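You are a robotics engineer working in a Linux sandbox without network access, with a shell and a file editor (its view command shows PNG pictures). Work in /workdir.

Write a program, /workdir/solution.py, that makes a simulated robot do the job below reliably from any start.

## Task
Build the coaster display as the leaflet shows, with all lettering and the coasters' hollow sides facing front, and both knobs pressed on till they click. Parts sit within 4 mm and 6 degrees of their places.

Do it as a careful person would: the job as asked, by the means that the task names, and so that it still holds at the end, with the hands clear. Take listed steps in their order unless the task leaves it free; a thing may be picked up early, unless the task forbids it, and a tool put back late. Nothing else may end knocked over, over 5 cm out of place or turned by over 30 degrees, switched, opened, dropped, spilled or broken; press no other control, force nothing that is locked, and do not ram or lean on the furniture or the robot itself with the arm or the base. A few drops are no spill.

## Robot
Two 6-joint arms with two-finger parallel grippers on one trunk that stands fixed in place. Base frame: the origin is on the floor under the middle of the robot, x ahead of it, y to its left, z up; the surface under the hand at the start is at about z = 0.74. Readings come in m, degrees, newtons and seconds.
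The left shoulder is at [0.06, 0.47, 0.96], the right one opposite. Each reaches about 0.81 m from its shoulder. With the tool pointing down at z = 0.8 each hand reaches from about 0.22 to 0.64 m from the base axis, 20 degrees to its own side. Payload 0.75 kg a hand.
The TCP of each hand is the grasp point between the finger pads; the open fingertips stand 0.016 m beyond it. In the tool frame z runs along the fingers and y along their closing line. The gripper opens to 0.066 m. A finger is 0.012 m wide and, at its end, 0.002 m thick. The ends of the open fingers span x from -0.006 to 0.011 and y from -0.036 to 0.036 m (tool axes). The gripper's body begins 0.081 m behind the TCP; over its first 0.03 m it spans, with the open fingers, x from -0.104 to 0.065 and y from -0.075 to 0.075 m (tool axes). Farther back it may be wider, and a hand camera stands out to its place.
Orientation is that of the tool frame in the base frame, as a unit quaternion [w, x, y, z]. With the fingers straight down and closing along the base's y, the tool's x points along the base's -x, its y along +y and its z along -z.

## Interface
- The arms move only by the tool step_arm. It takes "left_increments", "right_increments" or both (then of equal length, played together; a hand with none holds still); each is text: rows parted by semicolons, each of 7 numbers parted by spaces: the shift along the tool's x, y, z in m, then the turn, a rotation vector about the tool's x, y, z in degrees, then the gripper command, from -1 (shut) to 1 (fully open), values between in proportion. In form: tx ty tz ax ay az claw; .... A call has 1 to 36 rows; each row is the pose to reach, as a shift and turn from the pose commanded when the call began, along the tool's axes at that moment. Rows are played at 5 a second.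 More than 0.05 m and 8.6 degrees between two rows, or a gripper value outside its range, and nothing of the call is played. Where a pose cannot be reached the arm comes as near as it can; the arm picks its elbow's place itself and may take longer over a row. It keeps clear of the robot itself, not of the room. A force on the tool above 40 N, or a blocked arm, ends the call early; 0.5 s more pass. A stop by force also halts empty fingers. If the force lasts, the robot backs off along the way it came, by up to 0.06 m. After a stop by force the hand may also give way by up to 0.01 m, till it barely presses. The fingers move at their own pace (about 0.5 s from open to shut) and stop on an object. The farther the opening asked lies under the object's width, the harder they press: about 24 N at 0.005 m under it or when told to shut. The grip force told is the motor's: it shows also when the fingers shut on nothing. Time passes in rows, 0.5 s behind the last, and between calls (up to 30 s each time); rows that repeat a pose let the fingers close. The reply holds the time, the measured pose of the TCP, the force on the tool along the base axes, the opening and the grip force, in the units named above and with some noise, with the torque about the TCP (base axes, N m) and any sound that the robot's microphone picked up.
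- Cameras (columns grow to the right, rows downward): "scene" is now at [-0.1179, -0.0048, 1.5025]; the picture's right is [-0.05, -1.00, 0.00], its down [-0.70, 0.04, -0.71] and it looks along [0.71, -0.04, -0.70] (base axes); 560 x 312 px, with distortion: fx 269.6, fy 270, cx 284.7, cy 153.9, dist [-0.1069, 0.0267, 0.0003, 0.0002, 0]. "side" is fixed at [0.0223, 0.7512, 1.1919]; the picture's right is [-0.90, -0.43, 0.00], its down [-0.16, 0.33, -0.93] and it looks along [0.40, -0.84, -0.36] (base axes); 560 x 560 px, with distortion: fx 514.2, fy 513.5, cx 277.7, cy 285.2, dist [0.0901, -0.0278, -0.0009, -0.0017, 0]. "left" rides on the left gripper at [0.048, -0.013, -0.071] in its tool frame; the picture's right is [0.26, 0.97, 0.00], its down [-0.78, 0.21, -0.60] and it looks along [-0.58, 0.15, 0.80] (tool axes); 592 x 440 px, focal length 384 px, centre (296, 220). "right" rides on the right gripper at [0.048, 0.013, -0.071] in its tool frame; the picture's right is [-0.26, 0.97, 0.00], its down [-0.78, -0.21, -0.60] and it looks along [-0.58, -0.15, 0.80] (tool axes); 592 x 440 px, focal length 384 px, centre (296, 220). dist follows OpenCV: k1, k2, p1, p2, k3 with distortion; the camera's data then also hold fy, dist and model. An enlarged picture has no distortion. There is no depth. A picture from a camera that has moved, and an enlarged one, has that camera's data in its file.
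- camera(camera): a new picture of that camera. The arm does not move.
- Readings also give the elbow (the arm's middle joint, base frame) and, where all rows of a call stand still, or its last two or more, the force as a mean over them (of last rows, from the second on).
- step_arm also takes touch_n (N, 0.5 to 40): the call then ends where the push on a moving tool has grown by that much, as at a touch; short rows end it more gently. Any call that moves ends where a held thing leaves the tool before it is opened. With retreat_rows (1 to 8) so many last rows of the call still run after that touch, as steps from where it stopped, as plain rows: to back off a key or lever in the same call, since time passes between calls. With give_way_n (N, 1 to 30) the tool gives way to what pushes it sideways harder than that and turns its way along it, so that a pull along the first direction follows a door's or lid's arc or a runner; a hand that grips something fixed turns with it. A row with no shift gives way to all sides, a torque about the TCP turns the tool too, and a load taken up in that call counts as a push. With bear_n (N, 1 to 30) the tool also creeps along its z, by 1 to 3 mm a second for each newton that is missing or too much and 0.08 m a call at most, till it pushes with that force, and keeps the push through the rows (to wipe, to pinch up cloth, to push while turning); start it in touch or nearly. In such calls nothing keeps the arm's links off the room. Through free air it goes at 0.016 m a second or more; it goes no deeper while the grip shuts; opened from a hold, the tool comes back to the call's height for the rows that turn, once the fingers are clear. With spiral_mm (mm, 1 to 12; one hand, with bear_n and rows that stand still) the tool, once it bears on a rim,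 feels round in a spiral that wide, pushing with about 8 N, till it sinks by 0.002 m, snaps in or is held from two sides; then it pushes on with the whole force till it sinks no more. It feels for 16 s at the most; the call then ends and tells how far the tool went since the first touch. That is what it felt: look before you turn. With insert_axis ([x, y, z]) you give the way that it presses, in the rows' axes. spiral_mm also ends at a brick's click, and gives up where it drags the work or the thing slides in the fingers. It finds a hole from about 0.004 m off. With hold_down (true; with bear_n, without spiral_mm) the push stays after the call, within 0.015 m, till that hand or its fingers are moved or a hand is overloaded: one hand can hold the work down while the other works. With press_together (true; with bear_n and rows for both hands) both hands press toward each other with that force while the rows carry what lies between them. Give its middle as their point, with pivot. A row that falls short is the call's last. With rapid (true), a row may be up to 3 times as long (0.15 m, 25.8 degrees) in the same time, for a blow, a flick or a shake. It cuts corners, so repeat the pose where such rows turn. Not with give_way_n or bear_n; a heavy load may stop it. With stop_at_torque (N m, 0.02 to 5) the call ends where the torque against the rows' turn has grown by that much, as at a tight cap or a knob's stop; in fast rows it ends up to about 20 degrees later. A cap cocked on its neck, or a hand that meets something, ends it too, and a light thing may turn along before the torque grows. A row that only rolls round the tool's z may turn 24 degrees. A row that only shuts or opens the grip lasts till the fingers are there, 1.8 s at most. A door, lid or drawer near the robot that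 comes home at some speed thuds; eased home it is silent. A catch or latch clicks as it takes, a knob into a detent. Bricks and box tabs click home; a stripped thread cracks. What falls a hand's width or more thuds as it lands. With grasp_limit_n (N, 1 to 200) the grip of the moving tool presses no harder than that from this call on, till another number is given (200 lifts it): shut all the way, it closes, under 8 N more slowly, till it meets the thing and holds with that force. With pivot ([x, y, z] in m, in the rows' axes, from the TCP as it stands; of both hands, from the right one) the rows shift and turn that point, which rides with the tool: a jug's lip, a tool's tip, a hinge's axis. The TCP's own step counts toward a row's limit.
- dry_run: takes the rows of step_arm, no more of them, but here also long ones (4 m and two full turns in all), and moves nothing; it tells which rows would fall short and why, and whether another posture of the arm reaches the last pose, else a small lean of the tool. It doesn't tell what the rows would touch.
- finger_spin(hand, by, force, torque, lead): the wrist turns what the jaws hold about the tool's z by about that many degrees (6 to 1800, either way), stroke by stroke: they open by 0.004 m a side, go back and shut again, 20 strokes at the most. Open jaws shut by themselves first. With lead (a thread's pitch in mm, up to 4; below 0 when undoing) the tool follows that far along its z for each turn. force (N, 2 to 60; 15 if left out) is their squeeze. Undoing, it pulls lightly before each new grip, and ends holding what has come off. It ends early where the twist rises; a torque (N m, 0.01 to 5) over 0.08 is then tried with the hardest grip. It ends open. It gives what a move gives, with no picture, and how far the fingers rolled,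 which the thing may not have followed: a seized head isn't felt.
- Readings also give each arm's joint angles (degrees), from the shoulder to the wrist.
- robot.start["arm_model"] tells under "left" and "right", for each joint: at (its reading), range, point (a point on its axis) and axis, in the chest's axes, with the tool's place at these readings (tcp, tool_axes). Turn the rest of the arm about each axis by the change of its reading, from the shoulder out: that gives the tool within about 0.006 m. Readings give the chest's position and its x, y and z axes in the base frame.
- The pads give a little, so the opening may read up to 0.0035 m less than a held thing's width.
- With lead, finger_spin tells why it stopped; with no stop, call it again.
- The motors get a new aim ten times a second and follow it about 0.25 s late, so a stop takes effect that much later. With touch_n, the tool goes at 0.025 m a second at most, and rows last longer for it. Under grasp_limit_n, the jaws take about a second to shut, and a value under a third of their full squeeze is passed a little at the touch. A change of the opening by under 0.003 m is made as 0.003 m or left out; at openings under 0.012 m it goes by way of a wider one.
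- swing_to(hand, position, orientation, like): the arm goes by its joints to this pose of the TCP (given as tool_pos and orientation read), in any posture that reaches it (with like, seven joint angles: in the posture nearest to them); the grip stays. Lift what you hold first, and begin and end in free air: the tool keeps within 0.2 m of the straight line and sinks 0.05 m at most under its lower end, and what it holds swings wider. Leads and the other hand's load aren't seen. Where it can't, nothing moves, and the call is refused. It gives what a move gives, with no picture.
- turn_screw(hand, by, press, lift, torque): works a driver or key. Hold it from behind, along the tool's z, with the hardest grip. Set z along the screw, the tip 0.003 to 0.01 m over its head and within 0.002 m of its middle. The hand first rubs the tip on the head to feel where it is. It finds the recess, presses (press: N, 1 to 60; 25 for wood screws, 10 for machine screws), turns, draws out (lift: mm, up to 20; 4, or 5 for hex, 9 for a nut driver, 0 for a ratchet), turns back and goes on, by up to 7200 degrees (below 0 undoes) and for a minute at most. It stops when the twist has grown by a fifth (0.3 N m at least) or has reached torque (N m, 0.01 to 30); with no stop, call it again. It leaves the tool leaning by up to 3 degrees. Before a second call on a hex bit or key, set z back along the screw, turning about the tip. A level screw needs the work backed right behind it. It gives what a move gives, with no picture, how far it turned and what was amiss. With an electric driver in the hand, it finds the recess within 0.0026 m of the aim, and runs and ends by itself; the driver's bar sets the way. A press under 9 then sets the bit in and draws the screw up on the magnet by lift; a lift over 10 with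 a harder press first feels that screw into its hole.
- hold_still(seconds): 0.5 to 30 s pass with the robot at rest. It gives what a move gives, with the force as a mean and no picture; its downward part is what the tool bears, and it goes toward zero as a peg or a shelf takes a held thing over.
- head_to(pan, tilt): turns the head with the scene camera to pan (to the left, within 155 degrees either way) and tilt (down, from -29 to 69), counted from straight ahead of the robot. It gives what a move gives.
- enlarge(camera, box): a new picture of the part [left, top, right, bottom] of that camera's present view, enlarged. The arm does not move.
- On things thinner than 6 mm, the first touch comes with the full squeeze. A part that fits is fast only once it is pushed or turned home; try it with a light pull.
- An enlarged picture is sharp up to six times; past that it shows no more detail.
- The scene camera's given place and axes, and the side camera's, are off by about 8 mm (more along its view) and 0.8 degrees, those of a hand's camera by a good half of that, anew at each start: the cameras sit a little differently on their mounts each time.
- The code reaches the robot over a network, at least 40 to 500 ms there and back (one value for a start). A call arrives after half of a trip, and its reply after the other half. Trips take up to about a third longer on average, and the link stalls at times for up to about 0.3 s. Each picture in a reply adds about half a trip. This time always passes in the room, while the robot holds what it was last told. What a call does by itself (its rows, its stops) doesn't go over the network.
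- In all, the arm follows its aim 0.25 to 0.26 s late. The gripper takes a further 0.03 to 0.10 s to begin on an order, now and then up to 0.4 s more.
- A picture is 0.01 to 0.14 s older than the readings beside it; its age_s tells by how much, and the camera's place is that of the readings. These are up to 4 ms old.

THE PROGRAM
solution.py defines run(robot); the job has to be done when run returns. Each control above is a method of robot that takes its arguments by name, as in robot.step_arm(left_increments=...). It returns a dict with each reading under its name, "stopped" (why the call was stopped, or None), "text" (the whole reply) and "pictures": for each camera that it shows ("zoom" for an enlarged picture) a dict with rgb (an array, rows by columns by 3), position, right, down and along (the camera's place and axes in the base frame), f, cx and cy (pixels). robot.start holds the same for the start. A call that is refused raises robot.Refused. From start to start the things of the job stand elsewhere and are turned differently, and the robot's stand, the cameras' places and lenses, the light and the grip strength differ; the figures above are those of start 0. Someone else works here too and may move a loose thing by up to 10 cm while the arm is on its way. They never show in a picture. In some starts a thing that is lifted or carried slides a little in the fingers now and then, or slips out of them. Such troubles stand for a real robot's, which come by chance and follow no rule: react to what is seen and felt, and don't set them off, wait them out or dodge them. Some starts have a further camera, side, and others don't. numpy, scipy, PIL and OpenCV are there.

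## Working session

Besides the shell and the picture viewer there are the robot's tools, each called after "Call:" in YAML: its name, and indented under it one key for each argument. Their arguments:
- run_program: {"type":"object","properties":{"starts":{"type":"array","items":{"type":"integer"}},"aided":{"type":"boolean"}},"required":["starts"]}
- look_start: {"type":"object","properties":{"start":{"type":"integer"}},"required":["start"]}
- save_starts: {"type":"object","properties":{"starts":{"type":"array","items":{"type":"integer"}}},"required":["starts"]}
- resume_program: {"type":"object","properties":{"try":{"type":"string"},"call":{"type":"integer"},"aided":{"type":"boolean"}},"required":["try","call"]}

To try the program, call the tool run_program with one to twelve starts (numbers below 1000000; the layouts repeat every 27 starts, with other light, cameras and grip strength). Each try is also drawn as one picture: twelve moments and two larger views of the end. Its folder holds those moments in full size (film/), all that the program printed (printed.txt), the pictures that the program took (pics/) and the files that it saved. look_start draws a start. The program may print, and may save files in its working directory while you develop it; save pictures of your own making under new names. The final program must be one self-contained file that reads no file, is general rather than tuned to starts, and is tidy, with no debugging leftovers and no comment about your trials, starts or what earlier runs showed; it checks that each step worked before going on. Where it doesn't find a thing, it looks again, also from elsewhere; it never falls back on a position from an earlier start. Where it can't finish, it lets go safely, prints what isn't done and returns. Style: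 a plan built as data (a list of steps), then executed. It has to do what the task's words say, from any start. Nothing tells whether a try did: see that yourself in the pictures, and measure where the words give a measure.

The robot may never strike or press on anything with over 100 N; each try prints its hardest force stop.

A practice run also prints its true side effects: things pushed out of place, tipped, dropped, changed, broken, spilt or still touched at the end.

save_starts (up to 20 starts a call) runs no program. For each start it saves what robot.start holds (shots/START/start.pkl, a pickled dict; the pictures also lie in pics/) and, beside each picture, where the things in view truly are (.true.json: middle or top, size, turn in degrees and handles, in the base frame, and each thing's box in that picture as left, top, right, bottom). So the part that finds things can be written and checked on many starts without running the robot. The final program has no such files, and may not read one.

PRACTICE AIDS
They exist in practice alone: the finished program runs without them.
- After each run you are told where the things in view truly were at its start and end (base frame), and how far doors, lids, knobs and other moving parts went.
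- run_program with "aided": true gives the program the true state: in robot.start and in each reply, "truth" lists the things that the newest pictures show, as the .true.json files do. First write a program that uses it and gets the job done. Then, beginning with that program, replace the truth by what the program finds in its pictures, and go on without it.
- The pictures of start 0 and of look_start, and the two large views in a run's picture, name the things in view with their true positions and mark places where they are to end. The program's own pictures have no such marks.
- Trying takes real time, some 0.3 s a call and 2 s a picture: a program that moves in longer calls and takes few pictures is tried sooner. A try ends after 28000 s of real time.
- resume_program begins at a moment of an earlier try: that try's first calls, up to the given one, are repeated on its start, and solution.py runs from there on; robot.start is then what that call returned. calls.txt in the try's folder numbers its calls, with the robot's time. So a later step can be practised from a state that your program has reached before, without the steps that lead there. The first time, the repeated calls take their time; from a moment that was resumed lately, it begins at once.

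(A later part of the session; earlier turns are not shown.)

```bash
cd /workdir; cat src/50_bench.py
```

```text
# ---------------------------------------------------------------------------
# The model of the bench, and how it is kept up to date
# ---------------------------------------------------------------------------

SEEN = 0.4
VERBOSE = 0


class Bench:
    """All things on the table, and the cameras that watch them."""

    def __init__(self, machine):
        self.machine, self.arms = machine, machine.arms
        self.things = {}
        self.lens = self.head = self.white = self.table = None

    def __getitem__(self, name):
        return self.things[name]

    def add(self, name, kind, shape, T):
        self.things[name] = Body(shape, T, name, kind, self.things.get("board"))
        return self.things[name]

    def other(self, arm):
        return self.arms[arm is self.arms[0]]

    def scene(self):
        """Everything that can hide something, with held parts where their hands are."""
        for arm in self.arms:
            if arm.held:
                arm.held.T = arm.tool() @ arm.in_hand
        return [*self.things.values(), *(body for arm in self.arms for body in arm.bodies())]

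    # Pictures

    def turn_head(self, pan, tilt):
        self.machine.call("head_to", pan=pan, tilt=tilt)
        self.lens = self.machine.call("camera", camera="scene")["pictures"]["scene"]
        self.head = stated_pose(self.lens)

    def zoom(self, points, margin=0.025):
        """An enlarged picture of the head camera that takes in these points."""
        lens = self.lens
        local = carry(inv(self.head), points)
        rays = local[:, :2] / local[:, 2:]
        squared = np.minimum((rays * rays).sum(1, keepdims=True), 1.5)
        k1, k2 = lens.get("dist", (0, 0))[:2]
        pixels = lens["f"] * rays * (1 + k1 * squared + k2 * squared ** 2) + [lens["cx"], lens["cy"]]
        size = np.array(lens["rgb"].shape[1::-1])
        extent = np.ptp(pixels, axis=0) + 2 * margin * lens["f"] / local[:, 2].mean()
        half = size * np.clip((extent / size).max(), 1 / 6, 1) / 2
        middle = np.clip((pixels.min(0) + pixels.max(0)) / 2, half, size - half)
        box = [int(round(value)) for value in (*(middle - half), *(middle + half))]
        picture = self.machine.call("enlarge", camera="scene", box=box)["pictures"]["zoom"]
        if self.white is None:
            self.white = white_of(picture["rgb"])
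        return View(picture, self.head, self.white)

    def hand_view(self, arm, **options):
        picture = self.machine.call("camera", camera=arm.side)["pictures"][arm.side]
        arm.read_picture(picture)
        if arm.white is None:
            arm.white = white_of(picture["rgb"])
        return View(picture, arm.tool() @ arm.mount, arm.white, **options)

    def overview(self):
        """Enlarged pictures that cover the board and the table beside it."""
        board = self["board"].T
        return [self.zoom(carry(board, block((x - 90, x + 90), (y - 160, y + 160), (0, 50)) * MM))
                for x in (-90, 100) for y in (-300, 0, 300)]

    # Finding things

    def search(self, views, body, centres, reach, turn):
        """Finds a body within reach (mm) and turn (degrees) of some places; gives its score."""
        hands = [other for other in self.scene() if not other.kind]
        if body.upright:
            body.T = pose(body.T[:3, 3], Z * heading(body.T))
        start, results = shifted(body.T, -body.middle * [1, 1, 0]), []
        for centre, yaw in itertools.product(centres, span(turn, 10)):
            body.T = pose(centre * [1, 1, 0], Z * yaw * DEG) @ start
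            for steps in ((reach, 5, min(turn, 4), 2), ((8, 8), 1.5, min(turn, 3), 0.5)):
                motion, score = sweep(views, [body], hands, flat_motions(body.middle, *steps))
                body.T = motion @ body.T
            results.append((score, body.T))
        score, body.T = max(results, key=lambda result: result[0])
        return score

    def stand(self, body, view):
        """Sets a body on what is under it, and keeps it on a view's line of sight."""
        board, ray = self["board"], body.middle - view.T[:3, 3]
        levels = [(board, board.T[2, 3] + FOOT_HEIGHT * MM * (body.kind == "plinth"))]
        if body.base not in (board, self.table):
            levels.insert(0, (body.base, body.points[:, 2].min()))
        if body.kind != "plinth":
            levels.append((self.table, board.T[2, 3] - BOARD_THICKNESS * MM))
        for body.base, level in levels:
            body.T = shifted(body.T, ray * (level - body.points[:, 2].min()) / ray[2])
            if clearance(np.array([[[*body.middle[:2], level - 3 * MM]]]), np.zeros(1), [body.base])[0] < 0:
                return

    def on_board(self, xs, ys):
        return carry(self["board"].T, grid(xs, ys, [0]) * MM)

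    def survey(self):
        """Finds the board and all parts, and calibrates the head camera on them."""
        top = TABLE_TOP / MM + BOARD_THICKNESS
        self.things = {}
        board = self.add("board", "board", BOARD, at(450, 0, top))
        wide = [self.zoom(block((200, 720), (-560, 560), (top, top + 60)) * MM)]
        if self.search(wide, board, [board.middle], (140, 160), 14) < 0.2:
            return False
        fit(wide, [board], self.scene(), [Free([board], board.T, (20, 20, 0), (0, 0, 2)),
                                          Free(wide, self.head, 8, 0.8)], 6)
        self.head, self.table = wide[0].T, Body(SURROUNDINGS, board.T)
        views = self.overview()
        self.name_racked_parts(views)
        wide = [self.zoom(board.points, 0.05)]
        for name, shape in (("riser", RISER), ("sign", SIGN)):
            self.search(wide, self.add(name, name, shape, board.T), [board.middle], (200, 130), 24)
        self.find_plinth(wide)
        self.find_knobs(wide)
        for reach in (10, 5):
            for name in ("riser", "sign", "knob 1", "knob 2"):
                self.stand(self[name], wide[0])
            self.adjust(views, [Free(views, self.head, 8, 0.8)], reach)
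            self.head, self.table.T = views[0].T, board.T
        print('  survey', {n: round(float(agreement(views, b, self.scene())), 2) for n, b in self.things.items()})
        lettering = self.marks_seen(self["sign"], views)
        if lettering < 0:
            self["sign"].T = self["sign"].T @ at(yaw=180)
        return abs(lettering) > 0.07 and all(agreement(views, body, self.scene()) > SEEN
                                             for body in self.things.values() if body.kind != "knob")

    def is_loose(self, body):
        """Whether a thing merely stands on something, where anyone may move it."""
        if body.kind == "knob":
            return body.base is not None and body.base.kind != "post"
        return body.base in (self["board"], self.table) and (
            body.kind in ("plinth", *BARS) or not body.upright)

    def blot_alike(self, body, views):
        """Keeps other things of the same paint from being taken for a body."""
        for other, view in itertools.product(self.things.values(), views):
            for paint, solid in zip(other.shape.paints, other.shape.solids):
                points = carry(other.T, solid)
                if other is not body and paint and paint == body.shape.paints[0] and view.shows(points).any():
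                    view.blot(paint, points)

    def follow(self, body, views=None):
        """Looks for a loose thing around its place in the model; tells whether it has been moved."""
        before, base, riders = body.T, body.base, self.pile(body)[1:]
        views = views or [self.zoom(body.points, 0.12)]
        scene = self.scene()
        self.blot_alike(body, views)
        staying = sweep(views, [body], scene, flat_motions(body.middle, (4, 4), 1))[1]
        stayed = matches(views, body, scene)[0]
        turn = 0 if body.kind == "knob" and body.upright else 34
        moved = self.search(views, body, [body.middle], (115, 115), turn)
        print('   follow', body.name, '%.2f %.2f' % (staying, moved), mmdeg(inv(before) @ body.T))
        shift = norm(body.points - carry(before, body.shape.points)).max()
        if moved > max(0.3, staying) and shift > 7 * MM:
            if body.kind != "board":
                self.stand(body, views[0])
            fit(views, [body], scene, [self.play_of(body)])
            for rider in riders:
                rider.T = body.T @ inv(before) @ rider.T
            good, count = matches(views, body, scene)
            print('   moved', good, count, stayed)
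            if good > max(12, SEEN * count, stayed):
                return True
            for rider in riders:
                rider.T = before @ inv(body.T) @ rider.T
        body.T, body.base = before, base
        return False

    def find(self, part, views, point):
        """Finds a lost part near a point, however it lies; tells whether the views show it.

        Where the views leave it open, the part is taken to have turned as little as may be.
        """
        before, scene, middle = part.T, list(self.things.values()), pose(part.shape.middle)
        self.blot_alike(part, views)
        self.blot_dark(views, [])

        def tried(T, base=self.table, turn=None, favour=1.0):
            part.T, part.base = T, base
            for reach in (14, 6):
                fit(views, [part], scene, [Free([part], pose(part.middle), 15, turn) if turn else self.play_of(part)], reach)
            good, count = matches(views, part, scene)
            favour += np.clip(self.marks_seen(part, views), -0.25, 0.25) + 0.04 * part.T[:3, 0] @ before[:3, 0]
            return favour * (good - 0.3 * count), part.T, base

        def best(options):
            print('   find', part.name, ' '.join('%d/%.0f' % (o[0], np.degrees(np.arccos(min(1, o[1][2, 2])))) for o in options))
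            return max(options, key=lambda option: option[0])

        T = best([tried(T, turn=15) for T in likely_poses(views, part, scene, point)])[1] @ middle
        T = T @ at(yaw=180 * (T[:3, 1] @ before[:3, 1] < 0))
        options = [tried(T @ roll @ inv(middle), turn=6) for roll in spins(Y, 90)]
        options.append(tried(pose(T[:3, 3], Z * np.arctan2(-T[0, 1], T[1, 1])) @ inv(middle), turn=0.3, favour=1.15))
        options += [tried(place.T, place.base, favour=1.1) for place in (part.origin, part.target) if place]
        _, T, part.base = best(options)
        part.T = max(T @ KINDS[part.kind].turns, key=lambda T: T[2, 2] + 0.01 * T[:3, 0] @ before[:3, 0])
        good, count = matches(views, part, scene)
        print('   found', good, count, self.marks_seen(part, views), mmdeg(part.T))
        if good < max(40, 0.7 * count, part.shape.radius / MM):
            part.T, part.base = before, None
        return part.base is not None

    def review(self):
        """Brings the whole model up to date, with the hands out of the way."""
        for body in self.things.values():
            if body.kind == "board" or self.is_loose(body):
                self.follow(body)
        self.adjust(self.overview(), [], 8)

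    def adjust(self, views, frees, reach):
        """Fits all resting things, and the given frees, to the views."""
        board, *parts = self.things.values()
        frees = [*frees, Free([board, *parts], board.T, (10, 10, 0), (0, 0, 1)), *map(self.play_of, parts)]
        return fit(views, self.things.values(), self.scene(), frees, reach)

    def look(self, arm, part, goal=None, reach=8):
        """Corrects the arm, the part that it handles and the bench, from two fresh pictures.

        Returns how well the part's outline then agrees with them.
        """
        view = self.hand_view(arm)
        if arm.held:
            arm.square_held()
        scene = self.scene()
        points = part.points if goal is None else np.vstack([part.points, carry(goal, part.shape.points)])
        views = [view, self.zoom(points)]
        self.blot_dark(views, self.arms)
        frees = [Free([arm, view] + [arm.held] * bool(arm.held), arm.tool(), 1, 0.2),
                 Free(self.pile(self["board"]), self["board"].T, (1.5, 1.5, 0), (0, 0, 0.2)),
                 Free(self.pile(self["plinth"]), self["plinth"].T, (1, 1, 0.1), (0.02, 0.02, 0.2)),
                 self.play_in_hand(arm) if part is arm.held else self.play_of(part)]
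        if part.kind == "knob":
            frees += [self.play_of(self[f"post {number}"]) for number in (1, 2)]
        fit(views, self.things.values(), scene, frees, reach)
        if part is arm.held:
            self.find_in_hand(arm, views, scene)
        return agreement(views, part, scene)

    def blot_dark(self, views, arms):
        """Keeps the plinth's slots and the hands from being taken for the black tile."""
        dark = [carry(self["plinth"].T, mark) for mark in PLINTH.marks]
        dark += [carry(body.T, solid) for arm in arms for body in arm.bodies()[:3]
                 for solid in body.shape.solids]
        for view, points in itertools.product(views, dark):
            if view.shows(points).any():
                view.blot("black", points)

    def find_in_hand(self, arm, views, scene):
        """Tries whether the held part has slid or turned between the pads."""
        part, tool = arm.held, arm.tool()
        good, count = matches(views, part, scene)
        options = [(good + max(0.08 * count, 12), part.T)]
        if good < 0.88 * count:
            turns = span(24, 3) * DEG * (part.kind not in ("coaster", "knob"))
            slides = untwist(grid(span(18, 3) * MM, [0], span(18, 3) * MM, [0], set(turns), [0]))
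            swept = sweep(views, [part], scene, tool @ slides @ inv(tool), 3)[0]
            for part.T in np.array([swept, at(z=-14), at(z=-7), at(z=7)]) @ part.T:
                fit(views, [part], scene, [self.play_in_hand(arm)], 10)
                found, among = matches(views, part, scene)
                options.append((found * min(1, count / among), part.T))
        part.T = max(options, key=lambda option: option[0])[1]
        if part.T is not options[0][1]: print('slide', part.name, count, np.array([o[0] for o in options]), mmdeg(inv(options[0][1]) @ part.T))
        arm.in_hand = inv(tool) @ part.T

    def play_in_hand(self, arm):
        """How far a held part may be from where the model has it: most of all along the pads."""
        part, tool = arm.held, arm.tool()
        frame = shifted(part.T, tool[:3, 3] - part.T[:3, 3])
        closing = abs(tool[:3, 1] @ frame[:3, :3])
        turn = (1 + 3 * closing) * (1 - arm.kind.axis) * (0.3 if part.kind == "knob" else 1)
        return Free([part], frame, 2 - 1.6 * closing, turn)

    def pile(self, body):
        """A body and all that rests on it."""
        return [body] + [upper for other in self.things.values() if other.base is body
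                         for upper in self.pile(other)]

    def overhang(self):
        """By how much the plinth's farther feet stand beyond the edge of the board."""
        return (inv(self["board"].T) @ self["plinth"].T)[0, 3] + (FEET - BOARD_REACH) * MM

    def play_of(self, body):
        """How far a resting body may be from where the model has it."""
        if not body.upright or body.base is None:
            return Free([body], pose(body.middle), (5, 5, 2), 2)
        if body.kind == "plinth":
            nearer_feet = body.T @ at(-FEET * np.sign(body.T[0, 0]), 0, -PLINTH_HEIGHT)
            tilt = 4 if self.overhang() > -12 * MM else 0.02
            return Free([body], nearer_feet, (5, 5, 0.2), (0.02, tilt, 2))
        shift, turn = {
            "coaster": ((1, 2, 0.3), (0, 1, 0.5)), "tile": ((1, 1, 0.3), (0.2, 2, 1)),
            "post": ((0.7, 0.7, 0.3), (1, 1, 0)), "knob": ((5, 5, 0), 0),
        }.get(body.kind, ((5, 5, 0), (0, 0, 2)))
        return Free([body], body.T, shift, turn)

    def name_racked_parts(self, views):
        """Tells by their paint which coaster and which tile stands in which slot."""
        board = self["board"].T
        for kind, shape_of, paints, slots in (("coaster", coaster_shape, COLOURS, COASTER_RACK),
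                                              ("tile", tile_shape, ("black", "white"), TILE_RACK)):
            parts = [self.add(f"{paint} {kind}", kind, shape_of(paint), board @ slot)
                     for paint, slot in zip(paints, slots)]
            scores = np.zeros((len(slots), len(slots)))
            for place, stand_in in enumerate(parts):
                for line in outlines(views, [stand_in], self.scene()):
                    pixels = (line.pixels(stand_in.T) - 6 * line.normals)[None]
                    scores[:, place] += [line.view.likeness(paint, pixels).sum() for paint in paints]
            order = max(itertools.permutations(range(len(slots))),
                        key=lambda order: scores[range(len(slots)), order].sum())
            for part, place in zip(parts, order):
                part.T = board @ slots[place]
        for number, slot in enumerate(POST_STAND, 1):
            self.add(f"post {number}", "post", POST, board @ slot)

    def marks_seen(self, part, views):
        """Above zero if a part's lettering or holes show where the model has them, below if they do not."""
        marks = MARKED_FACES.get(part.name) or MARKED_FACES.get(part.kind)
        if not marks:
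            return 0.0
        normal, *faces, ratio = marks
        faces, vote = [carry(part.T, face * MM) for face in faces], 0.0
        for view in views:
            facing = part.T[:3, :3] @ normal @ unit(view.T[:3, 3] - part.middle)
            seen = [face[view.sees(face, part.shape.paints[0], self.things.values())] for face in faces]
            share = min(len(some) / len(face) for some, face in zip(seen, faces))
            if share > 0.15 and facing > 0.2:
                light, dark = (view.colours(view.project(some)[0][None]).mean() for some in seen)
                vote += np.sign(light - ratio * dark) * facing * share
                if VERBOSE: print('  marks %.2f %.2f %.2f' % (light / dark, facing, share))
        return vote

    def find_plinth(self, views):
        board, results = self["board"], []
        plinth = self.add("plinth", "plinth", PLINTH, board.T)
        for yaw in (0, 180):
            plinth.T = board.T @ at(z=PLINTH_HEIGHT, yaw=yaw)
            score = self.search(views, plinth, self.on_board([60], [0]), (160, 110), 24)
            results.append((score, plinth.T))
        plinth.T = max(results, key=lambda result: result[0])[1]

    def find_knobs(self, views):
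        board = self["board"]
        for number in (1, 2):
            knob = self.add(f"knob {number}", "knob", KNOB, board.T)
            self.search(views, knob, self.on_board([0], [330]), (150, 200), 0)
            for view in views:
                view.blot("pink", knob.points)
        first, second = self["knob 1"], self["knob 2"]
        first.T, second.T = sorted((first.T, second.T), key=lambda T: T[1, 3])
```

```bash
cd /workdir; cat src/60_paths.py src/70_choice.py
```

```text
# ---------------------------------------------------------------------------
# Clear paths
# ---------------------------------------------------------------------------

ROBOT_PLATE = Shape([(None, block((-300, 205), (-650, 650), (700, 840)))])
# The table, the leaflet on it and the wall to its right, seen from the board.
SURROUNDINGS = Shape([(None, block((-220, 600), (-800, 800), (-60, -BOARD_THICKNESS))),
                      (None, block((245, 450), (-330, 330), (-BOARD_THICKNESS, 280))),
                      (None, block((-800, 600), (-900, -630), (-60, 900)))])


def skin(shape, spacing=0.008):
    """Points all over the edges of a shape."""
    counts = (norm(shape.b - shape.a) / spacing).astype(int) + 2
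    points = np.vstack([np.linspace(a, b, n) for a, b, n in zip(shape.a, shape.b, counts)])
    return points[np.unique((points / spacing * 1.5).round(), axis=0, return_index=True)[1]]


class Space:
    """Where one arm, and what it holds, may be."""

    def __init__(self, bench, arm, ignore=(), opening=None, alone=False):
        self.arm = arm
        self.opening = arm.opening if opening is None else opening
        self.load = np.zeros((0, 3))
        if arm.held and not alone:
            self.load, ignore = carry(arm.in_hand, skin(arm.held.shape)), (arm.held, *ignore)
        bench.scene()
        self.obstacles = [body for body in bench.things.values() if body not in ignore]
        self.obstacles += [Body(ROBOT_PLATE, np.eye(4)), bench.table]
        if not alone:
            self.obstacles += bench.other(arm).bodies()

    def gaps(self, q):
        """The least gap to anything, for each row of joint angles."""
        centres, radii = self.arm.balls(q, self.opening)
        centres = np.hstack([centres, carry(self.arm.tool(q), self.load)])
        return clearance(centres, np.r_[radii, np.zeros(len(self.load))], self.obstacles)

    def route(self, goal, margin=0.03):
        """Joint angles that lead from where the arm is to the goal, clear of everything."""
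        start = self.arm.q
        ends = self.arm.tool(np.array([start, goal]))[:, :3, 3]
        end_gaps = self.gaps(np.array([start, goal]))

        def clear(a, b):
            q = paced([[a, b]], 0.012)[0]
            away = norm(self.arm.tool(q)[:, None, :3, 3] - ends)
            wanted = np.minimum(margin, (end_gaps - 0.3 * abs(end_gaps) - 1 * MM + 0.2 * away).min(1))
            return all((self.gaps(q[part]) >= wanted[part]).all()
                       for part in (slice(3, None, 6), slice(None)) if len(q[part]))

        def escapes(q):
            """Ways out of an end, straight up or back, each as a list that starts at the end."""
            tool = self.arm.tool(q)
            outs = self.arm.solve(np.array([shifted(tool @ at(z=-back), Z * up * MM) for back, up in (
                (0, 40), (0, 90), (0, 150), (50, 0), (50, 70), (100, 0))]))
            return [[q]] + [[q, out] for out in outs
                            if joint_room(out) > 0 and abs(out - q).max() < 1 and clear(q, out)]

        def length(way):
            return norm(np.diff(way, axis=0)).sum()

        if clear(start, goal):
            return [goal]
        trees = [escapes(start), escapes(goal)]
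        for first, last in sorted(itertools.product(*trees), key=lambda two: length(two[0] + two[1][::-1])):
            if clear(first[-1], last[-1]):
                return first[1:] + last[::-1]
        random = np.random.default_rng(0)
        for turn in range(1200):
            sample = random.uniform(JOINT_LOW, JOINT_HIGH)
            sample += random.uniform(0, 0.8) * (random.choice([start, goal, HOME]) - sample)
            branch = min(trees[turn % 2], key=lambda way: norm(way[-1] - sample))
            node = branch[-1] + (sample - branch[-1]) * min(1, 0.6 / norm(sample - branch[-1]))
            if clear(branch[-1], node):
                trees[turn % 2].append(branch + [node])
                other = min(trees[1 - turn % 2], key=lambda way: norm(way[-1] - node))
                if clear(node, other[-1]):
                    way = (branch + [node] + other[::-1])[::-1 if turn % 2 else 1]
                    for index in range(len(way) - 2, 0, -1):
                        if clear(way[index - 1], way[index + 1]):
                            del way[index]
                    return way[1:]
        print('goal', goal.tolist(), end_gaps)
        raise Failed(f"the {self.arm.side} arm has no clear way")


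def travel(bench, arm, goal):
    """Takes an arm to these joint angles by a clear way."""
    arm.set_errors(arm.errors)
    pace = 0.03 if arm.held else 0.045
    way = paced([[arm.q, *Space(bench, arm).route(goal)]], 0.8 * pace)[0]
    rising = (np.diff([arm.q, *way], axis=0) < 0) * [0, 1, 0, 0, 0, 0]
    bench.machine.play({arm: way - sag(way) - rising * sticking(way)}, pace)


def viewpoints(bench, arm, point, box, count):
    """Joint angles, unlike one another, from which the hand camera sees about that point.

    The camera stays in a box, whose y is counted toward the arm's own side.
    """
    random = np.random.default_rng(1)
    target = point + random.uniform(-1, 1, (3000, 3)) * [0.05, 0.08, 0]
    eye = random.uniform(*box, (3000, 3)) * [1, SIDES[arm.side], 1]
    along = unit(target - eye)
    right = unit(np.cross(random.normal(size=(3000, 3)), along))
    cameras = pose(eye)
    cameras[:, :3, :3] = np.stack([right, np.cross(along, right), along], -1)
    q = arm.solve(cameras @ pose(turn=-X * 12 * DEG) @ inv(arm.mount))
    q = q[(joint_room(q) > 5 * DEG) & (arm.tool(q)[:, 2, 2] < -0.25)]
    q = q[Space(bench, arm).gaps(q) > 0.039]
    if len(q) < count:
        raise Failed(f"the {arm.side} hand camera cannot get a view")
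    weights = np.array([3, 2, 2, 1, 1.5, 0.7])
    chosen = [q[norm((q - arm.q) * weights).argmin()]]
    while len(chosen) < count:
        chosen.append(q[norm((q[:, None] - chosen) * weights).min(1).argmax()])
    tour = [chosen.pop(0)]
    while chosen:
        tour.append(chosen.pop(norm(np.array(chosen) - tour[-1]).argmin()))
    return tour


def sight_bench(bench, arm):
    """Views of the bench from many postures of an arm, which is calibrated roughly on the way."""
    things, shots = list(bench.things.values()), []
    box = [0.26, -0.05, 0.96], [0.58, 0.36, 1.12]
    for q in viewpoints(bench, arm, bench["plinth"].middle + Y * SIDES[arm.side] * 0.05, box, 12):
        travel(bench, arm, q)
        view = bench.hand_view(arm)
        reach = 9 if len(shots) < 3 else 3
        turns = grid(span(reach, 0.5), span(reach, 0.5), span(reach * 0.7, 2)) * DEG
        motion, _ = sweep([view], things, bench.scene(), view.T @ pose(turn=turns) @ inv(view.T), 3)
        view.T = inv(motion) @ view.T
        for pixels in (14, 6):
            covariance = fit([view], things, bench.scene(), [Free([view], view.T, 15, 3)], pixels)
        if agreement([view], bench["plinth"], bench.scene()) > 0.45:
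            view.covariance, view.q = covariance, arm.q
            shots.append(view)
            arm.calibrate(shots)
    travel(bench, arm, HOME)
    if len(shots) < 6:
        raise Failed(f"the {arm.side} hand camera did not see the bench well enough")
    return shots


def calibrate(bench):
    """Finds the errors of the arms and of the head camera, in one fit to many pictures."""
    shots = {arm: sight_bench(bench, arm) for arm in bench.arms}
    views, overview = [view for some in shots.values() for view in some], bench.overview()
    for reach in (5, 4):
        frees = [Free([view], view.T, 5, 1) for view in views] + [Free(overview, overview[0].T, 5, 0.5)]
        bench.adjust(views + overview, frees, reach)
    bench.head = overview[0].T
    for arm in bench.arms:
        arm.calibrate(shots[arm])


# ---------------------------------------------------------------------------
# Choosing hands, grasps and resting places
# ---------------------------------------------------------------------------

BACK_OFF = at(z=-45)
HOVER = 18 * MM


def strain(arm, tools):
    """How awkward these tool poses are for an arm; infinite where it cannot take them."""
    q = arm.solve(tools)
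    room = joint_room(q)
    stretch = np.maximum(0, 1 - (q[..., 2] - JOINT_LOW[2]) / (35 * DEG))
    camera_level = 1 + (tools @ arm.mount)[..., 2, 2]
    cost = (3 * stretch ** 2 + 2 * np.maximum(0, 1 - room / (15 * DEG)) ** 2
            + 0.6 * (1 + tools[..., 2, 2]) + 0.6 * camera_level ** 2)
    return np.where(room > 0, cost, np.inf)


def visit_costs(bench, arm, kind, tools, ignore):
    """The cost of taking or leaving a part with the tool at each of these poses."""
    stages = np.array([tools, tools @ BACK_OFF, shifted(tools, Z * (kind.sink * MM + HOVER))])
    cost, q = strain(arm, stages).max(0), arm.solve(stages)
    cost[abs(q - q[0]).max((0, -1)) > 50 * DEG] = np.inf
    fine = np.isfinite(cost)
    if fine.any():
        around = Space(bench, arm, ignore, kind.gap, alone=True)
        gap = np.min([around.gaps(stage[fine]) for stage in q], axis=0)
        tightness = 3 * np.maximum(0, 1 - gap / (12 * MM)) ** 2 + 3 * np.maximum(0, 2 - gap / MM)
        cost[fine] += np.where(gap > -2 * MM, tightness, np.inf)
    return cost


@dataclass
class Carry:
    """A way to bring a part to a place: the arm, and its hold on the part at the start."""
    cost: float = np.inf
    arm: Arm = None
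    kind: Kind = None
    hold: np.ndarray = None
    place: Place = None


def cheapest(ways):
    return min(ways, key=lambda way: way.cost, default=Carry())


def best_carry(bench, part, start, place, ignore=()):
    kind, ways = KINDS[part.kind], []
    holds = kind.holds @ at(z=-kind.lying * (start[2, 2] < 0.9))
    for arm in bench.arms:
        take = visit_costs(bench, arm, kind, start @ holds, [part])
        if np.isfinite(take).any():
            leave = visit_costs(bench, arm, kind, place.T @ holds, [part, *ignore])
            higher = (kind.grasps[:, 2, 3] - kind.grasps[0, 2, 3]) / MM
            total = take + leave.min(1, keepdims=True) + kind.shallow * higher[:, None]
            ways.append(Carry(total.min(), arm, kind, holds.reshape(-1, 4, 4)[total.argmin()], place))
    return cheapest(ways)


def is_free(bench, part, place):
    """Whether a part would stand in a place with room between it and all other things."""
    margin = 3 * MM if place.sink else 15 * MM
    points = carry(place.T, skin(part.shape))
    points[:, 2] = np.maximum(points[:, 2], points[:, 2].min() + place.sink + margin + 10 * MM)
    others = [body for body in bench.things.values() if body is not part]
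    return clearance(points[None], np.zeros(len(points)), others)[0] > margin


def onward_costs(bench, part, spots, place, ignore=()):
    """The spots that are free, each with the cost of bringing the part on from there to a place."""
    return [(spot, 1 + best_carry(bench, part, spot.T, place, ignore).cost)
            for spot in spots if is_free(bench, part, spot)]


def best_stopover(bench, part, spots):
    """The carry to that one of the spots for which it and the way on cost least together."""
    ways = [(best_carry(bench, part, part.T, spot), onward) for spot, onward in spots if onward < np.inf]
    return cheapest(replace(way, cost=way.cost + onward) for way, onward in ways)


def best_pick(bench, part, kind):
    """The easiest way to take a part up, wherever it goes then."""
    holds = kind.holds.reshape(-1, 4, 4)
    costs = {arm: visit_costs(bench, arm, kind, part.T @ holds, [part]) for arm in bench.arms}
    return cheapest(Carry(cost.min(), arm, kind, holds[cost.argmin()]) for arm, cost in costs.items())


def ways_on(bench, arm, part, spots):
    """Some holds with which an arm can take a part over, each with the best spot to bring it to."""
    kind, ways = shared_grasp(part) if part.kind in BARS else KINDS[part.kind], []
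    for holds in kind.holds:
        way = cheapest(Carry(visit_costs(bench, arm, kind, spot.T @ holds, [part]).min() + onward,
                             arm, kind, None, spot) for spot, onward in spots)
        ways += [replace(way, hold=hold) for hold in holds[::6] if way.cost < np.inf]
    return sorted(ways, key=lambda way: way.cost)[:60]


def best_meeting(bench, giver, ways):
    """Joint angles that offer the held part to the other hand, and that hand's best way on with it."""
    random, taker, options = np.random.default_rng(2), ways[0].arm, []
    tools = pose(random.uniform([0.38, -0.15, 1.0], [0.55, 0.15, 1.14], (40000, 3)), random_turns(random, 40000))
    tools = tools[strain(giver, tools) < 4]
    tools = tools[Space(bench, giver).gaps(giver.solve(tools)) > 0.035]
    slope = abs((tools @ giver.in_hand)[:, 2, 1]) * (giver.held.kind in BARS)
    offer_costs = np.where(slope < 0.4, strain(giver, tools), np.inf)
    for way in ways:
        takes = tools @ giver.in_hand @ np.array([way.hold, way.hold @ BACK_OFF])[:, None]
        cost = offer_costs + strain(taker, takes).max(0) + way.cost
        around = Space(bench, taker, [giver.held], way.kind.gap, alone=True)
        things = around.obstacles
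        for best in cost.argsort()[:5]:
            offer, q = giver.solve(tools[best]), taker.solve(takes[:, best])
            around.obstacles = things + giver.bodies(offer)
            if cost[best] < np.inf and around.gaps(q).min() > 10 * MM and abs(q[0] - q[1]).max() < 30 * DEG:
                options.append((cost[best] - 60 * min(around.gaps(q).min(), 0.02), offer, way))
    if not options:
        raise Failed(f"the hands cannot pass the {giver.held.name} between them")
    print('  meeting', len(options), min(o[0] for o in options))
    return min(options, key=lambda option: option[0])[1:]


def best_handle(bench, arm, goal, handles):
    """A handle of the plinth on an arm's own side, and a hold on it that serves up to the goal."""
    plinth, options = bench["plinth"], []
    stages = between(plinth.T, goal, np.linspace(0, 1, 4))
    outward = plinth.T[:3, 1] * np.sign(plinth.T[1, 1]) * SIDES[arm.side]
    for rank, handle in enumerate(handles):
        holds = handle.holds.reshape(-1, 4, 4)
        holds = holds[clearance(carry(plinth.T @ holds, PALM_BALLS[:, :3]), PALM_BALLS[:, 3], [plinth]) > 4 * MM]
        cost = np.max([visit_costs(bench, arm, handle, T @ holds, [plinth]) for T in stages], axis=0)
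        q = arm.solve(stages[:, None] @ holds)
        cost[abs(np.diff(q, axis=0)).max((0, 2)) > 25 * DEG] = np.inf
        centres, radii = arm.balls(q[0], handle.gap)
        cost[((centres - plinth.middle) @ outward - radii).min(1) < 8 * MM] = np.inf
        cost += 1.5 * (rank + abs(holds[:, 1, 1]))
        options.append((cost.min(), handle, holds[cost.argmin()]))
    print(arm.side, [float(round(c, 1)) for c, _, h in options])
    cost, handle, hold = min(options, key=lambda option: option[0])
    if not np.isfinite(cost):
        raise Failed(f"the {arm.side} hand cannot reach the plinth")
    return handle, hold
```

```bash
cd /workdir; cat src/80_skills.py
```

```text
# ---------------------------------------------------------------------------
# Skills
# ---------------------------------------------------------------------------

def make_room(bench, arm):
    if not bench.other(arm).at_home:
        travel(bench, bench.other(arm), HOME)


def withdraw(bench):
    for arm in bench.arms:
        travel(bench, arm, HOME)


def reach_for(bench, arm, part, kind, hold):
    """Brings the open fingers to either side of a part."""
    machine = bench.machine
    machine.grip([arm], kind.gap)
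    travel(bench, arm, arm.solve(part.T @ hold @ BACK_OFF))
    if bench.is_loose(part) and bench.follow(part) or bench.look(arm, part, reach=12) < SEEN:
        raise Failed(f"the {part.name} is not where it was")
    machine.glide(arm, part.T @ hold @ at(z=-28), 0.004)
    for short in (23, 18, 13, 8, 4, 1, 0):
        goal = part.T @ hold @ at(z=-short)
        machine.creep(arm, goal, 0.3)
        if norm((goal - arm.tool())[:3, 3]) > (5 + short / 2) * MM:
            raise Failed(f"the {arm.side} hand does not get to the {part.name}")
    if bench.is_loose(part) and bench.follow(part):
        raise Failed(f"the {part.name} has been moved")


def check_grip(arm, part, kind):
    if abs(arm.opening / MM - kind.width + 1.5) > 4.5:
        raise Failed(f"the {arm.side} hand did not close on the {part.name}")


def take(bench, part, way):
    """Grips a part and lifts it clear."""
    machine, arm, kind = bench.machine, way.arm, way.kind
    if not np.isfinite(way.cost):
        raise Failed(f"no hand can move the {part.name}")
    print(part.name, way.arm.side, '%.2f' % way.cost, len(bench.machine.robot.log))
    make_room(bench, arm)
    reach_for(bench, arm, part, kind, way.hold)
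    machine.grip([arm], 0)
    machine.clicked = False
    print('  grip', arm.opening, mmdeg(inv(part.T @ way.hold) @ arm.tool()))
    part.origin = Place(part.base, inv(part.base.T) @ part.T, kind.sink * MM * (not bench.is_loose(part)))
    part.base = None
    check_grip(arm, part, kind)
    arm.clasp(part, kind, way.hold)
    machine.lift(arm, kind.sink * MM + HOVER)
    bench.look(arm, part)
    check_hold(arm)


def tool_for(arm, goal):
    """The tool's pose that puts the held part at a goal."""
    return goal @ inv(arm.in_hand)


class Lowering:
    """Brings a held part down into a place, by sight and by touch."""

    def __init__(self, bench, arm, place, aside):
        self.bench, self.machine, self.arm, self.part = bench, bench.machine, arm, arm.held
        self.aside = aside * [1, 1, 0]
        cost = visit_costs(bench, arm, arm.kind, tool_for(arm, place.T @ arm.kind.turns), [self.part])
        if not np.isfinite(cost).any():
            raise Failed(f"the {arm.side} hand cannot bring the {self.part.name} to its place")
        self.place = Place(place.base, place.seat @ arm.kind.turns[cost.argmin()], place.sink)

    def above(self, height):
        return shifted(tool_for(self.arm, self.place.T), self.aside + Z * height)

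    def offset(self):
        return (self.arm.tool() @ self.arm.in_hand - self.place.T)[:3, 3]

    def astray(self):
        return norm(self.offset()[:2]) > 7 * MM or self.offset()[2] < -5 * MM

    def watch(self):
        self.bench.look(self.arm, self.part, self.place.T)
        check_hold(self.arm)

    def show(self, tag):
        print('  ', tag, mmdeg(inv(self.place.T) @ self.arm.tool() @ self.arm.in_hand), self.arm.force)

    def approach(self):
        """Comes to just above the place, and returns the height last aimed at."""
        arm, sink = self.arm, self.place.sink
        travel(self.bench, arm, arm.solve(self.above(sink + HOVER + 12 * MM)))
        plinth = self.bench["plinth"]
        if self.place.base in self.bench.pile(plinth) and self.bench.follow(plinth):
            travel(self.bench, arm, arm.solve(self.above(sink + HOVER + 12 * MM)))
        self.watch()
        self.machine.glide(arm, self.above(sink + HOVER), 0.003)
        level, watched = sink + HOVER, False
        while self.offset()[2] > sink + 4 * MM and level > sink - 10 * MM:
            level -= 3 * MM
            self.machine.creep(arm, self.above(level))
            if not watched and self.offset()[2] < sink + 11 * MM:
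                watched = True
                self.watch()
        self.show('entry')
        return level

    def sink(self, level, enough):
        """Goes down till the part rests no higher than enough; wiggles it where it catches."""
        arm, wiggles, stalls = self.arm, 0, 0
        while wiggles < 5 and level > -25 * MM:
            before = self.offset()[2]
            level -= 7 * MM if 6 * MM < before < self.place.sink - 8 * MM else 3 * MM
            self.machine.creep(arm, self.above(level), 0)
            self.show('%.0f' % (level / MM))
            stalls = stalls + 1 if self.offset()[2] > before - 1.2 * MM else 0
            while (stalls > 2 or stalls and arm.force[2] > 5) and wiggles < 5:
                before = self.offset()[2]
                if before < min(enough, (2.5 + 1.5 * wiggles) * MM):
                    return
                wiggles += 1
                toward = np.clip(-1000 * self.offset(), -2, 2) * [1, 1, 0]
                circle = ring(1.5 + 0.6 * wiggles, -wiggles / 2, sides=8) + toward
                self.machine.push(arm, self.above(level), [*circle, 0 * Z])
                self.show('wiggle')
                if self.astray():
                    return
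                stalls *= self.offset()[2] > before - 1.5 * MM

    def press(self):
        """Pushes down ever harder till a click is heard."""
        for force in (5, 10, 15, 20, 25, 30):
            self.machine.push(self.arm, self.above(0), [-Z * force] * 2)
            self.show('press %d' % force)
            if self.machine.clicked:
                return True
        return False


def has_lost(arm):
    return arm.opening < (arm.kind.width - 5) * MM


def check_hold(arm):
    if has_lost(arm):
        raise Failed(f"the {arm.held.name} slipped out of the fingers")


def let_go(bench, arm, place):
    """Opens the fingers, draws them back and checks that the part has stayed in its place."""
    machine, part = bench.machine, arm.held
    machine.relax([arm])
    machine.grip([arm], arm.kind.gap)
    arm.held, part.base, part.T = None, place.base, place.T
    machine.glide(arm, arm.tool() @ BACK_OFF, 0.008)
    seen = bench.look(arm, part)
    print('  left', seen, mmdeg(inv(place.T) @ part.T))
    if seen < SEEN:
        part.base = None
        raise Failed(f"the {part.name} did not stay in its place")


def put(bench, arm, place):
    """Sets the held part into a place; a knob on a post is pressed till it clicks."""
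    arm.held.target, snaps = place, place.base.kind == "post"
    enough = 7 * MM if snaps else np.clip(0.4 * place.sink, 4 * MM, 6 * MM)
    drift = np.zeros(3)
    for probe in np.array([0 * X, 0 * X, -X, X, Y, -Y]) * 2.5:
        lowering = Lowering(bench, arm, place, place.T[:3, :3] @ (probe - arm.kind.ahead * X) * MM - drift)
        bench.machine.clicked = False
        lowering.sink(lowering.approach(), enough)
        lowering.watch()
        lowering.show('seen')
        home = lowering.offset()[2] < enough + 1 * MM and not lowering.astray()
        if snaps:
            home = bench.machine.clicked or home and lowering.press()
        if home:
            return let_go(bench, arm, lowering.place)
        drift = np.clip(lowering.offset() - lowering.aside, -2 * MM, 2 * MM)
        bench.machine.relax([arm])
        bench.machine.lift(arm, place.sink + HOVER - lowering.offset()[2])
    raise Failed(f"the {arm.held.name} does not go in")


def move(bench, part, way):
    take(bench, part, way)
    put(bench, way.arm, way.place)


def hand_over(bench, giver, offer, way):
    """Passes the held part to the other hand, at the joint angles of the offer."""
    machine, part = bench.machine, giver.held
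    taker, kind, hold = way.arm, way.kind, way.hold
    travel(bench, giver, offer)
    bench.look(giver, part)
    check_hold(giver)
    giver.held = None
    try:
        reach_for(bench, taker, part, kind, hold)
        machine.grip([taker], 0)
        print('  grip', taker.opening, mmdeg(inv(part.T @ hold) @ taker.tool()))
        check_grip(taker, part, kind)
    except Failed:
        giver.held = part
        free_hand(bench, taker)
        raise
    taker.clasp(part, kind, hold)
    machine.grip([giver], giver.kind.gap + 6 * MM)
    machine.glide(giver, giver.tool() @ BACK_OFF, 0.008)
    make_room(bench, taker)
    bench.look(taker, part)
    check_hold(taker)


def set_down(bench, arm):
    """Puts a held part back where it came from, or else on whatever is right below it."""
    machine = bench.machine
    machine.relax([arm])
    if arm.held.kind == "knob" and machine.clicked:
        return let_go(bench, arm, arm.held.target)
    try:
        machine.lift(arm, arm.kind.sink * MM + HOVER)
        machine.swing(arm, arm.q - sag(arm.q))
        put(bench, arm, arm.held.origin)
    except Failed:
        if arm.held:
            machine.touch_down(arm)


def free_hand(bench, arm):
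    """Sets down what a hand holds, and draws it back from whatever it is at."""
    machine = bench.machine
    if arm.held and not has_lost(arm):
        set_down(bench, arm)
    if arm.held:
        lost, arm.held = arm.held, None
        lost.T = arm.tool() @ arm.in_hand
        lost.T = shifted(lost.T, Z * (TABLE_TOP - lost.points[:, 2].min()))
    if not arm.at_home:
        machine.relax([arm])
        machine.grip([arm], min(FULL_OPENING, max(arm.gap, arm.opening + 14 * MM)))
        with suppress(Failed):
            machine.glide(arm, arm.tool() @ BACK_OFF, 0.008)
        machine.swing(arm, arm.q - sag(arm.q))


def tilt_of(plinth):
    """The angle by which the plinth's far side hangs lower than its near side."""
    return np.arcsin(plinth.T[0, 2])


def levelled(plinth):
    """The plinth's pose once its far side is raised, about its nearer feet."""
    feet = at(-FEET * np.sign(plinth.T[0, 0]), 0, -PLINTH_HEIGHT)
    return pose((plinth.T @ feet)[:3, 3], Z * heading(plinth.T)) @ inv(feet)


def haul(bench, holds, T, forces):
    """Aims both hands at their holds on the plinth at pose T, and adds a force for each."""
    aims = {arm: arm.solve(T @ hold) - sag(arm.q) + arm.yielding(forces[arm]) for arm, hold in holds.items()}
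    bench.machine.play({arm: [np.clip(aim, arm.q - MOST_LEAD, arm.q + MOST_LEAD)]
                        for arm, aim in aims.items()}, 0.006)


def raise_far_side(bench, holds):
    """Pulls up ever harder till the plinth's far feet clear the board; returns the force."""
    plinth = bench["plinth"]
    level = levelled(plinth)
    for force in range(6, 31, 2):
        haul(bench, holds, level, {arm: Z * force for arm in holds})
        fit([bench.zoom(plinth.points)], [plinth], bench.scene(), [bench.play_of(plinth)])
        print('  raise', force, tilt_of(plinth) / DEG, [(arm.force, arm.opening, (arm.tool() - level @ holds[arm])[:3, 3] / MM) for arm in holds])
        if tilt_of(plinth) < -0.7 * DEG:
            plinth.T = level
            return force
    raise Failed("the plinth's far side does not rise")


def slide_plinth(bench, goal, lifted=False):
    """Slides the plinth to a goal with both hands, which take part of its weight."""
    machine, plinth = bench.machine, bench["plinth"]
    choice = [HANDLES[int(plinth.T[0, 0] < 0)]] if lifted else HANDLES
    handles = {arm: best_handle(bench, arm, goal, choice) for arm in bench.arms}
    make_room(bench, bench.arms[0])
    for arm, (handle, hold) in handles.items():
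        reach_for(bench, arm, plinth, handle, hold)
    machine.grip(bench.arms, 0)
    print([arm.opening for arm in bench.arms])
    for arm, (handle, _) in handles.items():
        check_grip(arm, plinth, handle)
    holds = {arm: inv(plinth.T) @ arm.tool() for arm in bench.arms}
    upward = Z * (raise_far_side(bench, holds) if lifted else 5)
    start, pulls = plinth.T, {arm: np.zeros(3) for arm in bench.arms}
    for stride in np.r_[5, 10, np.full(40, 15)] * MM:
        left = norm((goal - plinth.T)[:2, 3])
        if left < 10 * MM:
            break
        target = between(plinth.T, goal, min(1, stride / left))
        haul(bench, holds, target, {arm: upward + pull for arm, pull in pulls.items()})
        for arm, (handle, _) in handles.items():
            check_grip(arm, plinth, handle)
            pull = 0.9 * pulls[arm] + 200 * (target @ holds[arm] - arm.tool())[:3, 3] * [1, 1, 0]
            pulls[arm] = pull * min(1, 22 / norm(pull))
        now = np.array([arm.tool()[:3, 3] for arm in holds])
        then = np.array([(start @ hold)[:3, 3] for hold in holds.values()])
        (x, y, _), (u, v, _) = now[0] - now[1], then[0] - then[1]
        plinth.T = (pose(now.mean(0) * [1, 1, 0], Z * (np.arctan2(y, x) - np.arctan2(v, u)))
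                    @ pose(-then.mean(0) * [1, 1, 0]) @ start)
        print('   haul %.0f' % (left / MM), [(arm.force, round((arm.tool() - target @ holds[arm])[2, 3] / MM)) for arm in holds])
    haul(bench, holds, plinth.T, {arm: 0 * Z for arm in holds})
    machine.relax(bench.arms)
    for arm, (handle, _) in handles.items():
        machine.grip([arm], handle.gap)
        machine.glide(arm, arm.tool() @ BACK_OFF, 0.008)
    withdraw(bench)
    bench.review()
    print('  slid', mmdeg(inv(goal) @ plinth.T), mmdeg(bench["board"].T))
    if norm((goal - plinth.T)[:2, 3]) > 25 * MM or lifted and tilt_of(plinth) > 2 * DEG:
        raise Failed("the plinth did not follow the hands")
```

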